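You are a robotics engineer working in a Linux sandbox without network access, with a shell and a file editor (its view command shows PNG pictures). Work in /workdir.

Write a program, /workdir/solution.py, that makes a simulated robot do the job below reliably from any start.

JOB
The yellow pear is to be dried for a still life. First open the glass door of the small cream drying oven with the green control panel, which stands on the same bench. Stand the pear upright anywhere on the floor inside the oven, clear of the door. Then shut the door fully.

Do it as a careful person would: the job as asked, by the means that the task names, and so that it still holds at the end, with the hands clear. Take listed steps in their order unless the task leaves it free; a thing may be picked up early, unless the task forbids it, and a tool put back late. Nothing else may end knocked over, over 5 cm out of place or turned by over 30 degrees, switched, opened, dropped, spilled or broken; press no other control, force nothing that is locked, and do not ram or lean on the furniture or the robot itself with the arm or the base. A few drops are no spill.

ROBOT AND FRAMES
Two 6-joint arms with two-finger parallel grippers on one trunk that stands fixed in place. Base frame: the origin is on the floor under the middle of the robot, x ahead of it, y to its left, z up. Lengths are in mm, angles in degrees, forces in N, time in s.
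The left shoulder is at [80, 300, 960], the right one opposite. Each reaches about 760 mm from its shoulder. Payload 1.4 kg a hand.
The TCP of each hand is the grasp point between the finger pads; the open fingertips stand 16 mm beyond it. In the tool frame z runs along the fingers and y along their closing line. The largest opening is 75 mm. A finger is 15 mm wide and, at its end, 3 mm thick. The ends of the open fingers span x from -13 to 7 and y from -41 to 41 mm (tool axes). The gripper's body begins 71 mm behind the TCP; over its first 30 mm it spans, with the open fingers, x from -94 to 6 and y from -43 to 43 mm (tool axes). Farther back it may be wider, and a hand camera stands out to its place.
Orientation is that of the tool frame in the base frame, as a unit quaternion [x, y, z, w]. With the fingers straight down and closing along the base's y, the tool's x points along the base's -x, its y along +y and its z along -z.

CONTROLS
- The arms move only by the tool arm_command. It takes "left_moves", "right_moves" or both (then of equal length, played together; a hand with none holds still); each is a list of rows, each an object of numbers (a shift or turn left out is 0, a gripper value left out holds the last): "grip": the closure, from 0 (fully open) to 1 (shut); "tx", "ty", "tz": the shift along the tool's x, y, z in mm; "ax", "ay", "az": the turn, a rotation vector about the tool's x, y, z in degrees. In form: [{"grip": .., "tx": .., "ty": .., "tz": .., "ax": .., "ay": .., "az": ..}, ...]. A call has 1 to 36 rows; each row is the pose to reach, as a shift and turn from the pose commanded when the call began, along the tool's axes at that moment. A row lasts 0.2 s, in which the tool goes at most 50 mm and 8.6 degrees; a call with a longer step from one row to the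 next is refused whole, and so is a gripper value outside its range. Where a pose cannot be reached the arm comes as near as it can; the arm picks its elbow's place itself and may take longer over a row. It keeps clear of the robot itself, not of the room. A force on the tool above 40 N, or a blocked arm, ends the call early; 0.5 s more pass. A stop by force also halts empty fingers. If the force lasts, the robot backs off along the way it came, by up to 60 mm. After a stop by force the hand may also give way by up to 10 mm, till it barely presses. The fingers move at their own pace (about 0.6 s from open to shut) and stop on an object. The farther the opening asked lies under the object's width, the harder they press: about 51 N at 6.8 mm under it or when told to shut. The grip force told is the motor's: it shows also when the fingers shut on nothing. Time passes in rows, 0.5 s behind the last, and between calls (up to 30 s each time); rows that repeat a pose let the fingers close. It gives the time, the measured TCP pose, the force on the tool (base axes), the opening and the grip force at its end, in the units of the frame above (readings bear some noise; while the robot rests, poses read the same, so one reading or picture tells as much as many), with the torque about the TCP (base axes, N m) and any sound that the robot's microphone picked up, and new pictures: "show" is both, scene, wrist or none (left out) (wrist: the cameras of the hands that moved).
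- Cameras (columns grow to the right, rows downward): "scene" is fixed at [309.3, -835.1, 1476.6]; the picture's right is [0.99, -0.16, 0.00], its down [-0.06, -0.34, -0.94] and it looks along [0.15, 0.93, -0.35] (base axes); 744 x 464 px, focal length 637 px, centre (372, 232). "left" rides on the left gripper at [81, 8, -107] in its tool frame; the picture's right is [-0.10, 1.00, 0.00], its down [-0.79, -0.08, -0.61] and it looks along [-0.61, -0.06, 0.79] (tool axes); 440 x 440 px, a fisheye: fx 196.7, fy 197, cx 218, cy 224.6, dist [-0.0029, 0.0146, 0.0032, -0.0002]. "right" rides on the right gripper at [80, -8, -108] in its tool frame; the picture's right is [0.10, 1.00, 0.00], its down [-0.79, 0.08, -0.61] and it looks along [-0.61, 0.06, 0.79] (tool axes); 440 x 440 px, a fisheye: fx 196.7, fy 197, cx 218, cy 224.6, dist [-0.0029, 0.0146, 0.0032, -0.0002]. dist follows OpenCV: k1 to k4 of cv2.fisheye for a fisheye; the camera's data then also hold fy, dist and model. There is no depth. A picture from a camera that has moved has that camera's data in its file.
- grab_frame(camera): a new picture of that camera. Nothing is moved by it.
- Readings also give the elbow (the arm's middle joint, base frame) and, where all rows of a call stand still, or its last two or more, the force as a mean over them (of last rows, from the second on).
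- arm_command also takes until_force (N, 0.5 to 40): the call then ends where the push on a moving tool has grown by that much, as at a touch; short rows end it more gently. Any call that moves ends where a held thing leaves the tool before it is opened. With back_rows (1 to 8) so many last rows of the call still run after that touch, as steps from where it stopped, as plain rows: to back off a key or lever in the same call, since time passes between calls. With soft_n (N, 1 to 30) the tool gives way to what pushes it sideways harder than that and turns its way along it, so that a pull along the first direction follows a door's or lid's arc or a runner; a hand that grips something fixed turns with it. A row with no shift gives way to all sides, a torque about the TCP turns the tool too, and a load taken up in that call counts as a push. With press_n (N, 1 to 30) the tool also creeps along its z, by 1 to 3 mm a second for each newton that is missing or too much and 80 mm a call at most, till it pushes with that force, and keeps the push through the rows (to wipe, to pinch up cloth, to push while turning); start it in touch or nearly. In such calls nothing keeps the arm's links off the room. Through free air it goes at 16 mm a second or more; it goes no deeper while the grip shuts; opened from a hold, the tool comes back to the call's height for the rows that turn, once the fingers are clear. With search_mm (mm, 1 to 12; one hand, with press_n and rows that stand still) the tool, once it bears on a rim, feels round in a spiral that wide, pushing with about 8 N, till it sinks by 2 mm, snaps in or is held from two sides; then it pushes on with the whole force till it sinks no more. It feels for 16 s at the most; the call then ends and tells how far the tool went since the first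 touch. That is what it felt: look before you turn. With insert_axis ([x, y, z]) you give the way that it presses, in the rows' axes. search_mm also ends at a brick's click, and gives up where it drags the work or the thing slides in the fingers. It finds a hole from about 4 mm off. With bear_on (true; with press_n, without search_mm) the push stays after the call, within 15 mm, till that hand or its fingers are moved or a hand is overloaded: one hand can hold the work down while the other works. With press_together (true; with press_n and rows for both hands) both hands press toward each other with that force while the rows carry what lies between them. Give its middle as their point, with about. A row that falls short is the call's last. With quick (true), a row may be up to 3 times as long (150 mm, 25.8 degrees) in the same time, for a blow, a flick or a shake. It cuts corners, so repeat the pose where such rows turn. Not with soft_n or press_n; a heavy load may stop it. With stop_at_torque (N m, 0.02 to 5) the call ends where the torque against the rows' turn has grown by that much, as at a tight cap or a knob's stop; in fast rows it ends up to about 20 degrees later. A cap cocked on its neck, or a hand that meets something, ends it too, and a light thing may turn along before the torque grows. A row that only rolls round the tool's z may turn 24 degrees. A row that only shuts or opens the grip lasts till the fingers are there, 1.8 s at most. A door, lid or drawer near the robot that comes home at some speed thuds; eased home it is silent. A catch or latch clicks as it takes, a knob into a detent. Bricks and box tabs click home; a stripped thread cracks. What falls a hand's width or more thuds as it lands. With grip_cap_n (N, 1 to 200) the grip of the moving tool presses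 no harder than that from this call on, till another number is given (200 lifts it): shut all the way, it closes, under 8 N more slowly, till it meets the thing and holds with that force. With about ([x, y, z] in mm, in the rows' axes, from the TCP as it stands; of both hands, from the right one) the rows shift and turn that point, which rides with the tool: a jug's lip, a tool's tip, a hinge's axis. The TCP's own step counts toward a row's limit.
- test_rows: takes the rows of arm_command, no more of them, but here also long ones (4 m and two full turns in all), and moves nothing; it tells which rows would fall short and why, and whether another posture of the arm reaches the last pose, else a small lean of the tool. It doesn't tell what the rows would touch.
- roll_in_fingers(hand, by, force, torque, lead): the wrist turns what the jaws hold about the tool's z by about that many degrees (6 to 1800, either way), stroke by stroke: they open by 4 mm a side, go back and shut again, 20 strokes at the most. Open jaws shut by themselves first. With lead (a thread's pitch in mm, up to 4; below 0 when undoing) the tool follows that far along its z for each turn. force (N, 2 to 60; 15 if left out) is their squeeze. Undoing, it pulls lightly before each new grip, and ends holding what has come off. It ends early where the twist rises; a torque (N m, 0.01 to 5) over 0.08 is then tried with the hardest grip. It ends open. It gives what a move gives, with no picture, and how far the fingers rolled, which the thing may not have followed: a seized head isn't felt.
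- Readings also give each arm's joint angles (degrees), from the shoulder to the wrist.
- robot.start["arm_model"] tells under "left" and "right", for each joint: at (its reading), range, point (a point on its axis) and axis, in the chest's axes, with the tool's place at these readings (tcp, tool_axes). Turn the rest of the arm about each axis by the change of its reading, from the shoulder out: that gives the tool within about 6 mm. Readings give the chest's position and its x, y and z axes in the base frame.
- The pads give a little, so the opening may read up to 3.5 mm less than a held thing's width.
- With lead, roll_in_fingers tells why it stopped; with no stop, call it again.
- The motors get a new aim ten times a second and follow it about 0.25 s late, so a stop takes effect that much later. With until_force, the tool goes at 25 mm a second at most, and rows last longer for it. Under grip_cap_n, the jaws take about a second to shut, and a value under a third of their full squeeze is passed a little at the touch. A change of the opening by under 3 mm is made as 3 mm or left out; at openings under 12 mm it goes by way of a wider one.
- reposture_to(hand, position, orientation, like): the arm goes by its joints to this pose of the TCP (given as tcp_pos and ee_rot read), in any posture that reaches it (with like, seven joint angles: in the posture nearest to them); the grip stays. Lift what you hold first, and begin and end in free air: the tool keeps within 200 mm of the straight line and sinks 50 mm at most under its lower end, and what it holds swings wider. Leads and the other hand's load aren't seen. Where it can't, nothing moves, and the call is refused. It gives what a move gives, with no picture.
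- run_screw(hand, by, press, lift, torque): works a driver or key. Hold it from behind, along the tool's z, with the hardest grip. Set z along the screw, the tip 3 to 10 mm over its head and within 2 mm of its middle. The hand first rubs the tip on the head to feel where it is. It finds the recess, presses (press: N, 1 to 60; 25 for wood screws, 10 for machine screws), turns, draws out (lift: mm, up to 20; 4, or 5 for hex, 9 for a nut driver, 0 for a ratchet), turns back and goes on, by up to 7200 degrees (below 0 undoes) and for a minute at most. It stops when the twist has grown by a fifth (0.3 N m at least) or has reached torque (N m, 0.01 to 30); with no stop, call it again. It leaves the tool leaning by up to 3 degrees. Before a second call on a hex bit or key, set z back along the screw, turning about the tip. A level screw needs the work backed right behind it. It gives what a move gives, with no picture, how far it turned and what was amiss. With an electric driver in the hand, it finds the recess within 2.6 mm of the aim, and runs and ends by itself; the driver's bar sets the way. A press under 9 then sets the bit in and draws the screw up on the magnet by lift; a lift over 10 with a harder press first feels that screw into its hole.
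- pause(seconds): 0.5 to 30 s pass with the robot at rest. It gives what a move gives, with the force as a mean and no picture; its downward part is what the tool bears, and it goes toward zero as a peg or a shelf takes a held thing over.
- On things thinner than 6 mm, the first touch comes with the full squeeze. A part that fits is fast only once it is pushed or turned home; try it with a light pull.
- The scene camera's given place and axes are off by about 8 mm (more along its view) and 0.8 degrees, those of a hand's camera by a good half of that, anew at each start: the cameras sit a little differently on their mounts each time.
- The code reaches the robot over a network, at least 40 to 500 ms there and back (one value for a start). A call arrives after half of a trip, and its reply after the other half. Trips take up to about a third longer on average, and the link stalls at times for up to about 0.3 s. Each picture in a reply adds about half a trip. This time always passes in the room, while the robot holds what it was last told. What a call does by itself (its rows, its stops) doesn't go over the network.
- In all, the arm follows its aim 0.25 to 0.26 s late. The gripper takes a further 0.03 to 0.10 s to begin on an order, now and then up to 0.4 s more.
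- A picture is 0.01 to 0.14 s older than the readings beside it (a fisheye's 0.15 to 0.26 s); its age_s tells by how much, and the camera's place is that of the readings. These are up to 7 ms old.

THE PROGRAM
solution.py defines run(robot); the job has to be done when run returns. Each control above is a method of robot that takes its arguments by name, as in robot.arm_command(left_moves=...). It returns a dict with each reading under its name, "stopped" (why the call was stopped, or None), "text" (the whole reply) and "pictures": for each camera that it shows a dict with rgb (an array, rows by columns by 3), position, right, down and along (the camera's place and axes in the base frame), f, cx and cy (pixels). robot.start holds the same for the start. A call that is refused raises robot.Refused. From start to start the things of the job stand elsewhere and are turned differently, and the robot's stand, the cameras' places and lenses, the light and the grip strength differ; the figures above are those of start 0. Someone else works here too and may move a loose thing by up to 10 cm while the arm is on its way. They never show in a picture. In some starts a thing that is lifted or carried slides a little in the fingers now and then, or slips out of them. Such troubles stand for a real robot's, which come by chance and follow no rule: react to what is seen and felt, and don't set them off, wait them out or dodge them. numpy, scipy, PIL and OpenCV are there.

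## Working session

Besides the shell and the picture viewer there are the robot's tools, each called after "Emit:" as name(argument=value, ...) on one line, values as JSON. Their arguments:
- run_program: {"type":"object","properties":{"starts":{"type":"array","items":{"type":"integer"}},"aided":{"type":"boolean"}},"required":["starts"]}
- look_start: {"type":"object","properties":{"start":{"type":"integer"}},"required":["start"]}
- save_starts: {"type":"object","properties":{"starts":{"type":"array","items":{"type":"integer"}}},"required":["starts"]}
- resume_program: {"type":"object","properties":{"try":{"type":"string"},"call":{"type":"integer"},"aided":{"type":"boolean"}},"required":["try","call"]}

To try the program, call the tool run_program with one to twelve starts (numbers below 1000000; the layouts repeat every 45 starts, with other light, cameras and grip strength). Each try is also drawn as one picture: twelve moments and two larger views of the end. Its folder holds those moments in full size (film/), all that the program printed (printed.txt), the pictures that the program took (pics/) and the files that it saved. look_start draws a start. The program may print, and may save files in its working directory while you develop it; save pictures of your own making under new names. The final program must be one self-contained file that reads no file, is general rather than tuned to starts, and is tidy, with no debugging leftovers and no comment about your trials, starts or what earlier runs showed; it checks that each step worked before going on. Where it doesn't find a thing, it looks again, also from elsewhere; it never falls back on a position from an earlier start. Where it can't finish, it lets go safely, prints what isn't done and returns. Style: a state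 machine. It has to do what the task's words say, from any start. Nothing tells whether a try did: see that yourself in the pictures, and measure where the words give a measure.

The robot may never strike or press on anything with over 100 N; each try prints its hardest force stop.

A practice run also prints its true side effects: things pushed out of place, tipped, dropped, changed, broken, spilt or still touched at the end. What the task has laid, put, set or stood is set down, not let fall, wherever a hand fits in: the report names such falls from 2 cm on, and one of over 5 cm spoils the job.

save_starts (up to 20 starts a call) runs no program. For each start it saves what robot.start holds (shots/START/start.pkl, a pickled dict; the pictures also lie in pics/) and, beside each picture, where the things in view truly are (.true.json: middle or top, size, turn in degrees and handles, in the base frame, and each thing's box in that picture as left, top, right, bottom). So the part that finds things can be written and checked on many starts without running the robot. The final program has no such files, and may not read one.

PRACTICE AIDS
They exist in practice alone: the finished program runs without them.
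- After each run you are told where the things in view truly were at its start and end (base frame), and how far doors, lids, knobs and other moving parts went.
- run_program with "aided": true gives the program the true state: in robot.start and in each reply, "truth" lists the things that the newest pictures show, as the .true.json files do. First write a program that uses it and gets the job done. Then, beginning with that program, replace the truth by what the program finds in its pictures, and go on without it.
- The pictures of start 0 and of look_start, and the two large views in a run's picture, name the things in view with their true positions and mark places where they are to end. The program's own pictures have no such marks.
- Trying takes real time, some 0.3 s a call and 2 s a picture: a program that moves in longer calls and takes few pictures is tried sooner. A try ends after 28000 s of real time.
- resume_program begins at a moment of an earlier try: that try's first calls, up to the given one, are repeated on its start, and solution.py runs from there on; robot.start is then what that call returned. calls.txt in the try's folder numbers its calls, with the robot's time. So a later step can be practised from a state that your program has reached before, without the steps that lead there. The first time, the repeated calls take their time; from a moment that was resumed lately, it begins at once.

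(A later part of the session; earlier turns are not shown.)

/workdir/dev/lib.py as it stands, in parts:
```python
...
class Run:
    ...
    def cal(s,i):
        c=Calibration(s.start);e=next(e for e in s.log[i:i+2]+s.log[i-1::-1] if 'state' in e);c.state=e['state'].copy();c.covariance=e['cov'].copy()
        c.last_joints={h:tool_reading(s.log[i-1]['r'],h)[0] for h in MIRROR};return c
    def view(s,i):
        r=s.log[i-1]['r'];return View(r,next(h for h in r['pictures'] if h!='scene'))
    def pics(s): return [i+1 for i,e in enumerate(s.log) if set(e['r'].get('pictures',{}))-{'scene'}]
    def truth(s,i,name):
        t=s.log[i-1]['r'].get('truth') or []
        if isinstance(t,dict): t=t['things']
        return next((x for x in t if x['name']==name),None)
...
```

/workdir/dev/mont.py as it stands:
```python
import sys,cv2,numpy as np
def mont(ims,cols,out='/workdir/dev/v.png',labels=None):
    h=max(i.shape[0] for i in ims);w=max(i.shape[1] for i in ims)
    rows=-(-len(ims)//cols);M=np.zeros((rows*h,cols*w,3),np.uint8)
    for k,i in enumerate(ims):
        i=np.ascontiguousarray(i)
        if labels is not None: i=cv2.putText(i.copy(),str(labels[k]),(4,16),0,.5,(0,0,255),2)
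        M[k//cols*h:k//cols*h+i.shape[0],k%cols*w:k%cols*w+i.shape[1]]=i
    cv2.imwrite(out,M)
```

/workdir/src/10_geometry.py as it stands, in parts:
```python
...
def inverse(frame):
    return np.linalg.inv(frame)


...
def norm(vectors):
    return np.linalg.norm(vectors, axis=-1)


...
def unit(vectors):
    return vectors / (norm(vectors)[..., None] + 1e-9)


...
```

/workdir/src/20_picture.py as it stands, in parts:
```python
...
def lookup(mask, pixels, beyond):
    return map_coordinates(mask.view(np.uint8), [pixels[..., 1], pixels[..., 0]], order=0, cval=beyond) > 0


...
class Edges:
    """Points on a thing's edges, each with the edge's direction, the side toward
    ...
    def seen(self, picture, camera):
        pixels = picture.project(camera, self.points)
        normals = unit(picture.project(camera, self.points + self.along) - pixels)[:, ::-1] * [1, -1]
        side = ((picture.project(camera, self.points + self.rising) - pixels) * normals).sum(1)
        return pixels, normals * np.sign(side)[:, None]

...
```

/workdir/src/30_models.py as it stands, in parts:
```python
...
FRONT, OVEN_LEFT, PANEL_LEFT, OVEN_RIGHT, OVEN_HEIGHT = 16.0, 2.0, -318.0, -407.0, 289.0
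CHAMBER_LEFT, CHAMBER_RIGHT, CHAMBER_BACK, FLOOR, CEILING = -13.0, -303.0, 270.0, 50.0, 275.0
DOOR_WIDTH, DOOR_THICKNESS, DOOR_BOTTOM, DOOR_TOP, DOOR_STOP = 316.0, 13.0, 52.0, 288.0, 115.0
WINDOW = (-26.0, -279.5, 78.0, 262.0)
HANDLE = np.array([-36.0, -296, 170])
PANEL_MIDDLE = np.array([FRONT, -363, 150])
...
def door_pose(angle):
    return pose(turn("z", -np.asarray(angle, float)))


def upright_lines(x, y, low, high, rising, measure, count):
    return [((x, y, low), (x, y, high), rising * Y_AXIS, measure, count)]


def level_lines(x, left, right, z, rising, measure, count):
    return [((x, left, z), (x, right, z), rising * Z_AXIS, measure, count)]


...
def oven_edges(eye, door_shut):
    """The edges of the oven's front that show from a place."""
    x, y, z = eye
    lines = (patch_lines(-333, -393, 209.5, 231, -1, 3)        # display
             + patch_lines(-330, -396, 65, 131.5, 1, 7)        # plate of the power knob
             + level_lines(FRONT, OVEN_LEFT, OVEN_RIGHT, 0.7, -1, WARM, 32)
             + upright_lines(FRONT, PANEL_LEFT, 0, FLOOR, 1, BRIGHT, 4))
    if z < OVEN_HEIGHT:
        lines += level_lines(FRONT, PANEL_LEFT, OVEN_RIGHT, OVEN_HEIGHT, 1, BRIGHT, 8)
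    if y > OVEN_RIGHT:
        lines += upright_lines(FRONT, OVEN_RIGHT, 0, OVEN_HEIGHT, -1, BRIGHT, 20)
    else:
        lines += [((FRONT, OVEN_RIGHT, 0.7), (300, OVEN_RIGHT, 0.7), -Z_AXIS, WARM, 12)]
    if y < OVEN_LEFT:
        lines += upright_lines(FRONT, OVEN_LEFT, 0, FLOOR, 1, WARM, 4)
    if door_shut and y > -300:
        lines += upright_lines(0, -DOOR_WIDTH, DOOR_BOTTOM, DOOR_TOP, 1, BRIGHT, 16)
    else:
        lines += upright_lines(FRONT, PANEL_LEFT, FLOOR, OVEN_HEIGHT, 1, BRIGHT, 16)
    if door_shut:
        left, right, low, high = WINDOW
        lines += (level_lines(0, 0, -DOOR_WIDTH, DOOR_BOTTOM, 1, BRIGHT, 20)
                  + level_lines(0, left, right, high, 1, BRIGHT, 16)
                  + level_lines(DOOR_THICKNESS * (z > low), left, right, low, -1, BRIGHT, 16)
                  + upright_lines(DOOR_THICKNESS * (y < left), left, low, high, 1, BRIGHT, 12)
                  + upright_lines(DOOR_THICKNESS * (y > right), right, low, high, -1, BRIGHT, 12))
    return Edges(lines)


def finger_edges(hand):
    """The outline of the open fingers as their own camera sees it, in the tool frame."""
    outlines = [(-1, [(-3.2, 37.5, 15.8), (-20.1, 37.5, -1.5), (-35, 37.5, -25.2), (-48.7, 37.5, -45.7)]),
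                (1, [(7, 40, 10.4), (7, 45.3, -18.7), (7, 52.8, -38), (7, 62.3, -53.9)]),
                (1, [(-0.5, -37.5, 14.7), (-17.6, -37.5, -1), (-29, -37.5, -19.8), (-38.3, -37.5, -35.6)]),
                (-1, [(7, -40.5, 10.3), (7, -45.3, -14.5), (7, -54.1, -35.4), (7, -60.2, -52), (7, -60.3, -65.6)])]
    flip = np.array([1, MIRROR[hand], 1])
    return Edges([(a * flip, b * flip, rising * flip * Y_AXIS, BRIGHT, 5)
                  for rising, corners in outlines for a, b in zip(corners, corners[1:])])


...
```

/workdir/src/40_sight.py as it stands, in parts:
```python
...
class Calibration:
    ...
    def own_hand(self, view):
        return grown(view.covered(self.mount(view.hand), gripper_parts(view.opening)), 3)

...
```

View /workdir/dev/v.png

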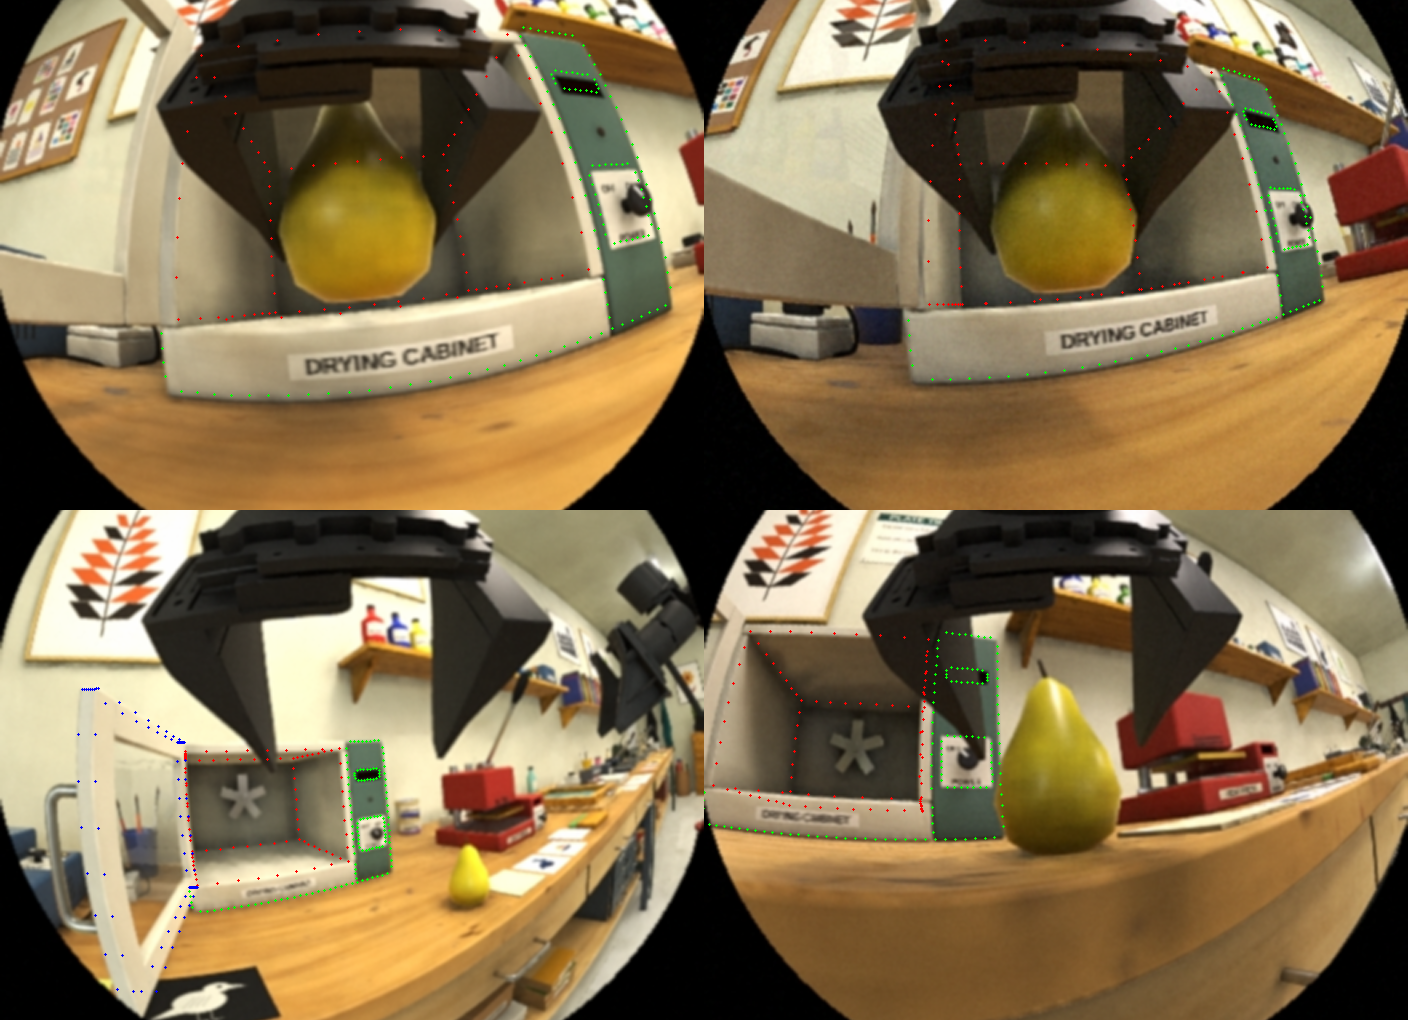

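```bash
cd /workdir && grep -h "pull 3\|pull 6\|pull 50" runs/007*/notes.txt | cut -c1-130; python - <<'EOF'
import pickle,glob
for f in sorted(glob.glob('runs/007*/log.pkl')):
    L=pickle.load(open(f,'rb'))['log'];base=set(L[0]['r'])
    for i,e in enumerate(L):
        x={k:str(v)[:80] for k,v in e['r'].items() if k not in base and k!='pictures' and 'joints allow' not in k}
        if x or any(w in e['r']['text'] for w in('click','thud','sound')): print(f[5:16],i+1,x,e['r']['text'][-150:] if not x else '')
print(base)
EOF
python - <<'EOF'
p='/workdir/src/30_models.py';s=open(p).read()
s=s.replace('''    if door_shut:
        left, right''','''    if not door_shut:
        lines += (level_lines(FRONT, CHAMBER_LEFT, CHAMBER_RIGHT, CEILING, 1, BRIGHT, 12)
                  + upright_lines(FRONT, CHAMBER_RIGHT, FLOOR, CEILING, -1, BRIGHT, 10))
        if z < FLOOR:
            lines += level_lines(FRONT, CHAMBER_LEFT, CHAMBER_RIGHT, FLOOR, -1, BRIGHT, 20)
    else:
        left, right''')
s=s.replace('''def finger_edges''','''def door_outline(eye):
    """Points on the door's and its handle's outline as seen from a place, and the
    directions of the edges there; all in the door's frame."""
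    lines = []
    for (left, right, low, high), outward in (((0, -DOOR_WIDTH, DOOR_BOTTOM, DOOR_TOP), 1), (WINDOW, -1)):
        corners = np.array([(0, left, low), (0, right, low), (0, right, high), (0, left, high)], float)
        for a, b, side in zip(corners, np.roll(corners, -1, 0), (-Z_AXIS, -Y_AXIS, Z_AXIS, Y_AXIS)):
            depth = DOOR_THICKNESS * ((eye[0] < 0) == (outward * side @ (eye - a) > 0)) * X_AXIS
            if outward == 1 or not 0 < eye[0] < DOOR_THICKNESS:
                lines.append((a + depth, b + depth, side, BRIGHT, 4 if a[1] == b[1] > -100 else 16))
    if eye[0] < 0:
        beside = unit(np.cross(eye - HANDLE, Z_AXIS))
        for middle in (HANDLE + HANDLE_RADIUS * beside, HANDLE - HANDLE_RADIUS * beside):
            lines.append((middle - 42 * Z_AXIS, middle + 42 * Z_AXIS, beside, BRIGHT, 10))
    return Edges(lines)


def finger_edges''')
s=s.replace("HANDLE = np.array([-36.0, -296, 170])","HANDLE, HANDLE_RADIUS = np.array([-36.0, -296, 170]), 5.0")
open(p,'w').write(s)
open('/workdir/src/42_door.py','w').write('''

# ---------------------------------------------------------- finding the door

DOOR_ANGLES = np.arange(0, DOOR_STOP + 1, 0.5)


def door_evidence(calibration, view):
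    """For each door angle, how much of the door's outline lies on edges in the view,
    and how many points of that outline are in sight."""
    camera, hidden = calibration.camera(view), view.outside | calibration.own_hand(view)
    smooth = cv2.GaussianBlur(view.rgb, (0, 0), 0.8) / view.level
    gradient = np.stack(np.gradient(smooth, axis=(1, 0)), -1).reshape(*hidden.shape, 6)
    evidence = []
    for angle in DOOR_ANGLES:
        eye = inverse(door_pose(angle)) @ camera
        pixels, normals = door_outline(eye[:3, 3]).seen(view, eye)
        shown = ~lookup(hidden, pixels, True)
        slopes = np.array([map_coordinates(layer, pixels[shown].T[::-1], order=1)
                           for layer in np.moveaxis(gradient, 2, 0)]).T.reshape(-1, 3, 2)
        across = norm((slopes * normals[shown, None]).sum(-1))
        along = norm((slopes * normals[shown, None, ::-1] * [1, -1]).sum(-1))
        evidence.append((np.tanh((across - 2 * along).clip(0) / 0.06).sum(), shown.sum()))
    return np.array(evidence).T
''')
EOF
cd dev && cat > t7.py <<'EOF'
from lib import *
for name in sys.argv[1:]:
    R=Run(name)
    for i in R.pics():
        if i<6: continue
        v=R.view(i);c=R.cal(i);t=R.truth(i,'drying cabinet door')
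        if t is None: continue
        t0=time.time();e,n=door_evidence(c,v);sc=e/(n+15);k=sc.argmax();far=abs(DOOR_ANGLES-DOOR_ANGLES[k])>4;kt=abs(DOOR_ANGLES-t['now']).argmin()
        near=abs(DOOR_ANGLES-t['now'])<4;kn=(sc*near).argmax()
        print(name[4:],i,v.hand[0],R.log[i-1]['stack'][0][:4],'true',t['now'],'best',DOOR_ANGLES[k],round(sc[k],2),int(n[k]),'| near',DOOR_ANGLES[kn],round(sc[kn],2),int(n[kn]),'| 2nd',round(sc[far].max(),2))
EOF
python t7.py 007_start19 007_start23
```

```text
[18] pull 3 38.1 miss [ 2.  -3.2  1.   0.1 -0.6 -1.2] F [3.2, -1.4, 0.3] w 9.1 50.9 None [2.5] {}
[19] pull 6 39.7 miss [ 2.1 -3.1  1.2  0.2 -0.3 -1. ] F [5.9, -4.6, 1.4] w 9.1 50.9 None [5.4] {}
[26] pull 50 50.3 miss [ 0.6  0.9  1.6  0.4 -0.4  0.2] F [6.5, -3.0, -0.5] w 9.0 51.0 None [50.7] {}
[20] pull 3 41.8 miss [ 3.4 -1.7 -8.   0.2  0.1 -1.2] F [-0.9, 3.3, -0.2] w 9.3 59.1 None [1.9] {}
[21] pull 6 43.5 miss [ 1.6 -1.2 -8.2  0.2  0.3 -0.7] F [-2.1, 3.9, 0.1] w 9.3 59.2 None [5.2] {}
[28] pull 50 54.8 miss [-0.7  1.3 -8.7  0.5  0.8  0.6] F [5.4, -3.2, -0.3] w 9.0 59.0 None [50.2] {}
[18] pull 3 38.9 miss [ 4.  -1.2  1.5 -0.1 -0.8 -0.9] F [3.6, -0.4, -1.3] w 8.9 58.6 None [2.2] {}
[19] pull 6 40.6 miss [ 2.6 -0.8  1.9 -0.  -0.4 -0.7] F [5.6, -3.9, 1.3] w 8.9 58.8 None [5.5] {}
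[26] pull 50 51.9 miss [ 2.6  4.5  2.5  0.4 -0.3  1.1] F [5.7, -2.3, 0.9] w 8.5 59.0 None [50.9] {}
007_start19 3 {'left_mean force': '[-0.06, -0.2, 1.85]', 'right_mean force': '[0.03, 1.37, 0.48]'} 
007_start19 4 {'left_mean force': '[0.3, -0.11, 2.13]', 'right_mean force': '[0.43, 0.97, 0.3]'} 
007_start19 6 {'left_mean force': '[-0.28, 1.8, -2.14]', 'right_mean force': '[0.01, 0.46, 0.49]'} 
007_start19 8 {'left_mean force': '[-0.35, 1.39, -1.64]', 'right_mean force': '[0.51, -2.05, -0.24]'} 
007_start19 10 {'left_mean force': '[-2.8, 3.74, -0.09]', 'right_mean force': '[0.19, -1.4, -0.28]'} 
007_start19 11 {'left_mean force': '[-2.86, 4.46, -0.27]', 'right_mean force': '[0.22, -1.63, -0.02]'} 
007_start19 13 {'left_mean force': '[-4.8, 4.18, -0.37]', 'right_mean force': '[0.31, -1.64, -0.19]'} 
007_start19 16 {'left_mean force': '[-6.02, 4.27, -0.74]', 'right_mean force': '[0.12, -1.37, -0.26]'} 
007_start19 17 {'left_mean force': '[-6.16, 3.86, -0.04]', 'right_mean force': '[0.14, -1.35, -0.08]'} 
007_start19 20 {'left_mean force': '[5.97, -3.61, 0.8]', 'right_mean force': '[0.13, -1.02, 0.0]'} 
007_start19 22 {'left_mean force': '[5.84, -4.19, 1.27]', 'right_mean force': '[0.21, -1.07, -0.1]'} 
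007_start19 24 {'left_mean force': '[3.73, -3.15, 0.75]', 'right_mean force': '[0.08, -1.19, 0.1]'} 
007_start19 25 {'left_mean force': '[2.96, -2.53, 0.95]', 'right_mean force': '[0.05, -0.98, -0.23]'} 
007_start19 27 {'left_mean force': '[3.59, -2.52, 0.65]', 'right_mean force': '[0.36, -1.83, -0.02]'} 
007_start19 29 {'left_mean force': '[6.98, -1.33, -0.22]', 'right_mean force': '[0.46, -1.48, 0.15]'} 
007_start19 31 {'left_mean force': '[7.04, -6.29, -0.12]', 'right_mean force': '[0.16, -1.35, -0.07]'} 
007_start19 32 {'left_mean force': '[3.45, -0.68, 0.18]', 'right_mean force': '[0.48, -1.71, 0.25]'} 
007_start19 34 {'left_mean force': '[0.5, 0.31, -1.37]', 'right_mean force': '[0.59, -1.22, 0.14]'} 
007_start19 36 {'left_mean force': '[-0.43, 0.7, -3.13]', 'right_mean force': '[0.22, -1.13, 0.17]'} 
007_start19 37 {'left_mean force': '[-0.06, 0.96, -2.85]', 'right_mean force': '[-0.04, -1.23, 0.17]'} 
007_start19 38 {'left_mean force': '[-0.39, 0.77, -2.7]', 'right_mean force': '[0.43, -1.22, 0.38]'} 
007_start19 40 {'left_mean force': '[-1.07, 3.59, 0.3]', 'right_mean force': '[0.28, -1.19, -0.1]'} 
007_start19 45 {'left_mean force': '[0.8, -1.56, 0.94]', 'right_mean force': '[0.29, -1.13, -0.07]'} 
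007_start19 52 {'left_mean force': '[-2.66, 2.52, 0.94]', 'right_mean force': '[-0.06, -1.0, 0.04]'} 
007_start19 53 {'left_mean force': '[-2.34, 2.29, 1.24]', 'right_mean force': '[0.09, -0.96, 0.04]'} 
007_start19 54 {'left_mean force': '[-2.23, 2.27, 1.02]', 'right_mean force': '[-0.05, -0.84, 0.43]'} 
007_start19 56 {'left_mean force': '[-0.16, -0.2, -4.29]', 'right_mean force': '[-0.11, -0.62, 0.31]'} 
007_start19 58 {'left_mean force': '[-5.21, 1.99, -2.37]', 'right_mean force': '[-0.06, -0.6, 0.14]'} 
007_start23 3 {'left_mean force': '[0.61, 0.37, 2.43]', 'right_mean force': '[-0.05, -0.16, 0.98]'} 
007_start23 4 {'left_mean force': '[0.65, 0.89, 2.48]', 'right_mean force': '[-0.2, -0.18, 1.08]'} 
007_start23 6 {'left_mean force': '[-0.24, -0.27, 1.02]', 'right_mean force': '[0.0, -0.47, 0.98]'} 
007_start23 8 {'left_mean force': '[-0.24, -0.26, 0.9]', 'right_mean force': '[0.12, -1.4, -1.08]'} 
007_start23 10 {'left_mean force': '[-3.48, 5.52, -0.5]', 'right_mean force': '[0.07, -0.58, -0.01]'} 
007_start23 11 {'left_mean force': '[-4.09, 5.27, -1.09]', 'right_mean force': '[-0.41, -0.67, 0.39]'} 
007_start23 13 {'left_mean force': '[-5.41, 4.48, -0.64]', 'right_mean force': '[-0.3, -0.43, 0.27]'} 
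007_start23 18 {'left_mean force': '[2.58, -2.24, -0.03]', 'right_mean force': '[-0.23, -0.52, 0.07]'} 
007_start23 19 {'left_mean force': '[1.12, -1.24, 0.53]', 'right_mean force': '[-0.37, -0.34, 0.16]'} 
007_start23 22 {'left_mean force': '[2.18, -0.87, 0.05]', 'right_mean force': '[-0.29, -0.39, 0.24]'} 
007_start23 24 {'left_mean force': '[5.9, -3.91, -0.02]', 'right_mean force': '[-0.2, -0.43, -0.01]'} 
007_start23 26 {'left_mean force': '[3.85, -4.06, -0.18]', 'right_mean force': '[-0.08, -0.59, 0.3]'} 
007_start23 27 {'left_mean force': '[4.08, -3.62, -0.01]', 'right_mean force': '[-0.47, -0.18, -0.19]'} 
007_start23 29 {'left_mean force': '[3.82, -2.91, -0.2]', 'right_mean force': '[-0.35, -0.14, -0.04]'} 
007_start23 31 {'left_mean force': '[2.47, -1.09, -0.02]', 'right_mean force': '[-0.1, -0.22, 0.08]'} 
007_start23 33 {'left_mean force': '[-0.23, -4.15, -0.36]', 'right_mean force': '[-0.64, -0.15, -0.1]'} 
007_start23 34 {'left_mean force': '[-0.52, -2.21, -1.48]', 'right_mean force': '[-0.09, -0.43, -0.01]'} 
007_start23 36 {'left_mean force': '[1.55, -1.57, -2.41]', 'right_mean force': '[-0.2, -0.27, 0.11]'} 
007_start23 38 {'left_mean force': '[0.93, 2.24, -2.61]', 'right_mean force': '[-0.08, -0.21, -0.03]'} 
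007_start23 39 {'left_mean force': '[0.86, 2.27, -1.87]', 'right_mean force': '[-0.35, -0.1, 0.28]'} 
007_start23 40 {'left_mean force': '[1.0, 1.95, -1.93]', 'right_mean force': '[-0.17, -0.04, -0.04]'} 
007_start23 42 {'left_mean force': '[-1.87, 2.78, 1.01]', 'right_mean force': '[-0.34, -0.19, -0.1]'} 
007_start23 47 {'left_mean force': '[-0.06, -0.56, 0.55]', 'right_mean force': '[-0.26, -0.38, 0.11]'} 
007_start23 51 {'left_mean force': '[-3.15, 2.89, 0.42]', 'right_mean force': '[-0.25, -0.2, -0.08]'} 
007_start23 52 {'left_mean force': '[-2.5, 2.1, 1.06]', 'right_mean force': '[-0.14, -0.12, -0.13]'} 
007_start23 53 {'left_mean force': '[-1.9, 1.24, 1.76]', 'right_mean force': '[-0.15, -0.22, 0.28]'} 
007_start23 55 {'left_mean force': '[-0.09, -0.67, -4.3]', 'right_mean force': '[-0.18, -0.12, 0.01]'} 
007_start23 57 {'left_mean force': '[-5.0, 0.82, -1.87]', 'right_mean force': '[-0.35, -0.3, 0.28]'} 
007_start32 3 {'left_mean force': '[0.56, -0.44, 2.09]', 'right_mean force': '[0.86, -0.7, 3.07]'} 
007_start32 4 {'left_mean force': '[0.33, -0.51, 2.18]', 'right_mean force': '[0.74, -0.88, 2.27]'} 
007_start32 6 {'left_mean force': '[-0.23, 0.89, 0.94]', 'right_mean force': '[0.59, -0.25, 1.84]'} 
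007_start32 8 {'left_mean force': '[-0.28, 0.71, 0.79]', 'right_mean force': '[-0.09, -1.31, -2.21]'} 
007_start32 10 {'left_mean force': '[-3.15, 4.32, -0.08]', 'right_mean force': '[-0.08, -1.28, -1.75]'} 
007_start32 11 {'left_mean force': '[-0.52, 1.16, 0.95]', 'right_mean force': '[-0.24, -1.45, -1.83]'} 
007_start32 13 {'left_mean force': '[-4.53, 4.11, -0.53]', 'right_mean force': '[-0.09, -1.59, -1.79]'} 
007_start32 16 {'left_mean force': '[-4.68, 3.35, 0.01]', 'right_mean force': '[-0.21, -0.96, -1.83]'} 
007_start32 17 {'left_mean force': '[-3.6, 2.24, 0.66]', 'right_mean force': '[-0.42, -1.09, -1.81]'} 
007_start32 20 {'left_mean force': '[5.82, -3.55, 1.06]', 'right_mean force': '[-0.61, -1.06, -1.46]'} 
007_start32 22 {'left_mean force': '[5.9, -3.16, 0.98]', 'right_mean force': '[-0.1, -1.25, -1.2]'} 
007_start32 24 {'left_mean force': '[4.7, -2.59, 0.96]', 'right_mean force': '[-0.01, -0.96, -1.52]'} 
007_start32 25 {'left_mean force': '[4.6, -2.52, 1.37]', 'right_mean force': '[0.16, -1.39, -1.54]'} 
007_start32 27 {'left_mean force': '[4.66, -1.42, 0.98]', 'right_mean force': '[-0.01, -1.11, -1.08]'} 
007_start32 29 {'left_mean force': '[7.84, -0.76, 0.54]', 'right_mean force': '[-0.39, -1.16, -1.36]'} 
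007_start32 31 {'left_mean force': '[7.47, -5.68, 0.11]', 'right_mean force': '[-0.18, -0.97, -0.97]'} 
007_start32 32 {'left_mean force': '[2.73, -0.73, 0.45]', 'right_mean force': '[-0.43, -0.82, -0.91]'} 
007_start32 34 {'left_mean force': '[0.81, -1.67, -2.1]', 'right_mean force': '[-0.23, -0.47, -0.99]'} 
007_start32 36 {'left_mean force': '[0.62, 1.52, -2.97]', 'right_mean force': '[-0.22, -0.76, -0.87]'} 
007_start32 37 {'left_mean force': '[0.45, 0.96, -2.66]', 'right_mean force': '[0.01, -0.8, -0.84]'} 
007_start32 38 {'left_mean force': '[0.08, 1.21, -2.44]', 'right_mean force': '[-0.23, -0.96, -0.97]'} 
007_start32 40 {'left_mean force': '[-1.59, 3.72, 0.53]', 'right_mean force': '[-0.21, -0.66, -0.62]'} 
007_start32 42 {'left_mean force': '[-3.02, 3.34, 0.14]', 'right_mean force': '[-0.54, -0.63, -0.68]'} 
007_start32 49 {'left_mean force': '[-2.92, 3.58, 0.8]', 'right_mean force': '[-0.11, -0.65, -0.78]'} 
007_start32 50 {'left_mean force': '[-2.37, 3.07, 0.83]', 'right_mean force': '[-0.14, -0.82, -0.48]'} 
007_start32 51 {'left_mean force': '[-2.2, 2.34, 1.15]', 'right_mean force': '[-0.44, -0.97, -0.38]'} 
007_start32 52 {'stopped in row 10 (left hand)': 'the held thing left the tool; the commanded pose is now the measured one'} 
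{'left_joint angles', 'pictures', "left joints allow a turn about the tool's z of", 'right_ft_force', 'left_tcp_pos', 'right_tcp_pos', 'stopped', 'right_elbow', 'text', 'left_gripper_width', 'truth', 'left_gripper_force', 'left_elbow', 'right_wrist_torque', 'left_ft_force', 'right_ee_rot', 'chest position', 'right_joint angles', 'right_gripper_width', 'left_wrist_torque', 'clock', 'right_gripper_force', 'left_ee_rot', 'chest axes'}
start19 6 l surv true 0.0 best 1.0 0.77 112 | near 1.0 0.77 112 | 2nd 0.49
start19 8 r surv true 0.0 best 0.0 0.76 124 | near 0.0 0.76 124 | 2nd 0.6
start19 10 l obse true 0.0 best 4.0 0.75 115 | near 1.0 0.74 116 | 2nd 0.49
start19 13 l obse true 0.0 best 0.0 0.75 116 | near 0.0 0.75 116 | 2nd 0.71
start19 16 l obse true 0.0 best 0.0 0.79 102 | near 0.0 0.79 102 | 2nd 0.52
start19 20 l look true 5.5 best 5.5 0.6 82 | near 5.5 0.6 82 | 2nd 0.4
start19 22 r look true 11.6 best 0.0 0.49 123 | near 10.0 0.44 124 | 2nd 0.46
start19 24 l look true 29.4 best 28.5 0.63 78 | near 28.5 0.63 78 | 2nd 0.48
start19 25 r look true 29.4 best 30.0 0.45 124 | near 30.0 0.45 124 | 2nd 0.39
start19 27 r look true 50.7 best 51.5 0.49 101 | near 51.5 0.49 101 | 2nd 0.48
start19 29 l look true 74.7 best 74.5 0.57 76 | near 74.5 0.57 76 | 2nd 0.4
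start19 31 l look true 101.3 best 101.5 0.6 70 | near 101.5 0.6 70 | 2nd 0.43
start19 34 l look true 101.3 best 101.5 0.61 107 | near 101.5 0.61 107 | 2nd 0.4
start19 37 l obse true 101.3 best 102.0 0.65 102 | near 102.0 0.65 102 | 2nd 0.46
start19 38 r obse true 101.3 best 104.0 0.69 92 | near 104.0 0.69 92 | 2nd 0.64
start19 40 l obse true 101.3 best 10.0 0.47 67 | near 98.0 0.27 23 | 2nd 0.45
start19 45 l obse true 101.3 best 1.0 0.42 71 | near 105.0 0.16 7 | 2nd 0.31
start19 52 l obse true 101.3 best 0.0 0.31 64 | near 0.0 0.31 64 | 2nd 0.3
start19 54 l look true 101.3 best 0.5 0.4 65 | near 0.0 0.38 66 | 2nd 0.31
start19 56 l obse true 101.3 best 1.0 0.41 72 | near 0.0 0.37 71 | 2nd 0.29
start19 58 l obse true 101.3 best 19.0 0.32 68 | near 103.5 0.32 21 | 2nd 0.32
start23 6 l surv true 0.0 best 0.5 0.79 120 | near 0.5 0.79 120 | 2nd 0.51
start23 8 r surv true 0.0 best 0.0 0.77 121 | near 0.0 0.77 121 | 2nd 0.68
start23 10 l obse true 0.0 best 1.0 0.78 117 | near 1.0 0.78 117 | 2nd 0.57
start23 13 l obse true 0.0 best 2.0 0.73 116 | near 2.0 0.73 116 | 2nd 0.58
start23 18 l obse true 0.0 best 0.0 0.78 103 | near 0.0 0.78 103 | 2nd 0.59
start23 22 l look true 5.2 best 4.5 0.69 80 | near 4.5 0.69 80 | 2nd 0.51
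start23 24 r look true 11.3 best 0.0 0.52 121 | near 11.5 0.34 124 | 2nd 0.44
start23 26 l look true 29.1 best 29.0 0.62 74 | near 29.0 0.62 74 | 2nd 0.55
start23 27 r look true 29.1 best 30.0 0.5 124 | near 30.0 0.5 124 | 2nd 0.42
start23 29 r look true 50.2 best 4.0 0.46 124 | near 50.5 0.43 104 | 2nd 0.43
start23 31 l look true 73.7 best 73.5 0.6 75 | near 73.5 0.6 75 | 2nd 0.46
start23 33 l look true 101.2 best 101.0 0.6 68 | near 101.0 0.6 68 | 2nd 0.42
start23 36 l look true 101.2 best 101.0 0.64 104 | near 101.0 0.64 104 | 2nd 0.41
start23 39 l obse true 101.2 best 101.5 0.65 104 | near 101.5 0.65 104 | 2nd 0.48
start23 40 r obse true 101.2 best 102.0 0.73 92 | near 102.0 0.73 92 | 2nd 0.66
start23 42 l obse true 101.2 best 0.5 0.56 97 | near 0.0 0.56 98 | 2nd 0.45
start23 47 l obse true 101.2 best 0.0 0.53 89 | near 0.0 0.53 89 | 2nd 0.43
start23 51 l obse true 101.2 best 2.5 0.45 84 | near 0.0 0.43 85 | 2nd 0.34
start23 53 l look true 101.2 best 1.5 0.51 86 | near 0.0 0.51 87 | 2nd 0.38
start23 55 l obse true 101.2 best 1.5 0.43 85 | near 0.0 0.42 85 | 2nd 0.34
start23 57 l obse true 101.2 best 103.0 0.34 22 | near 103.0 0.34 22 | 2nd 0.3
```

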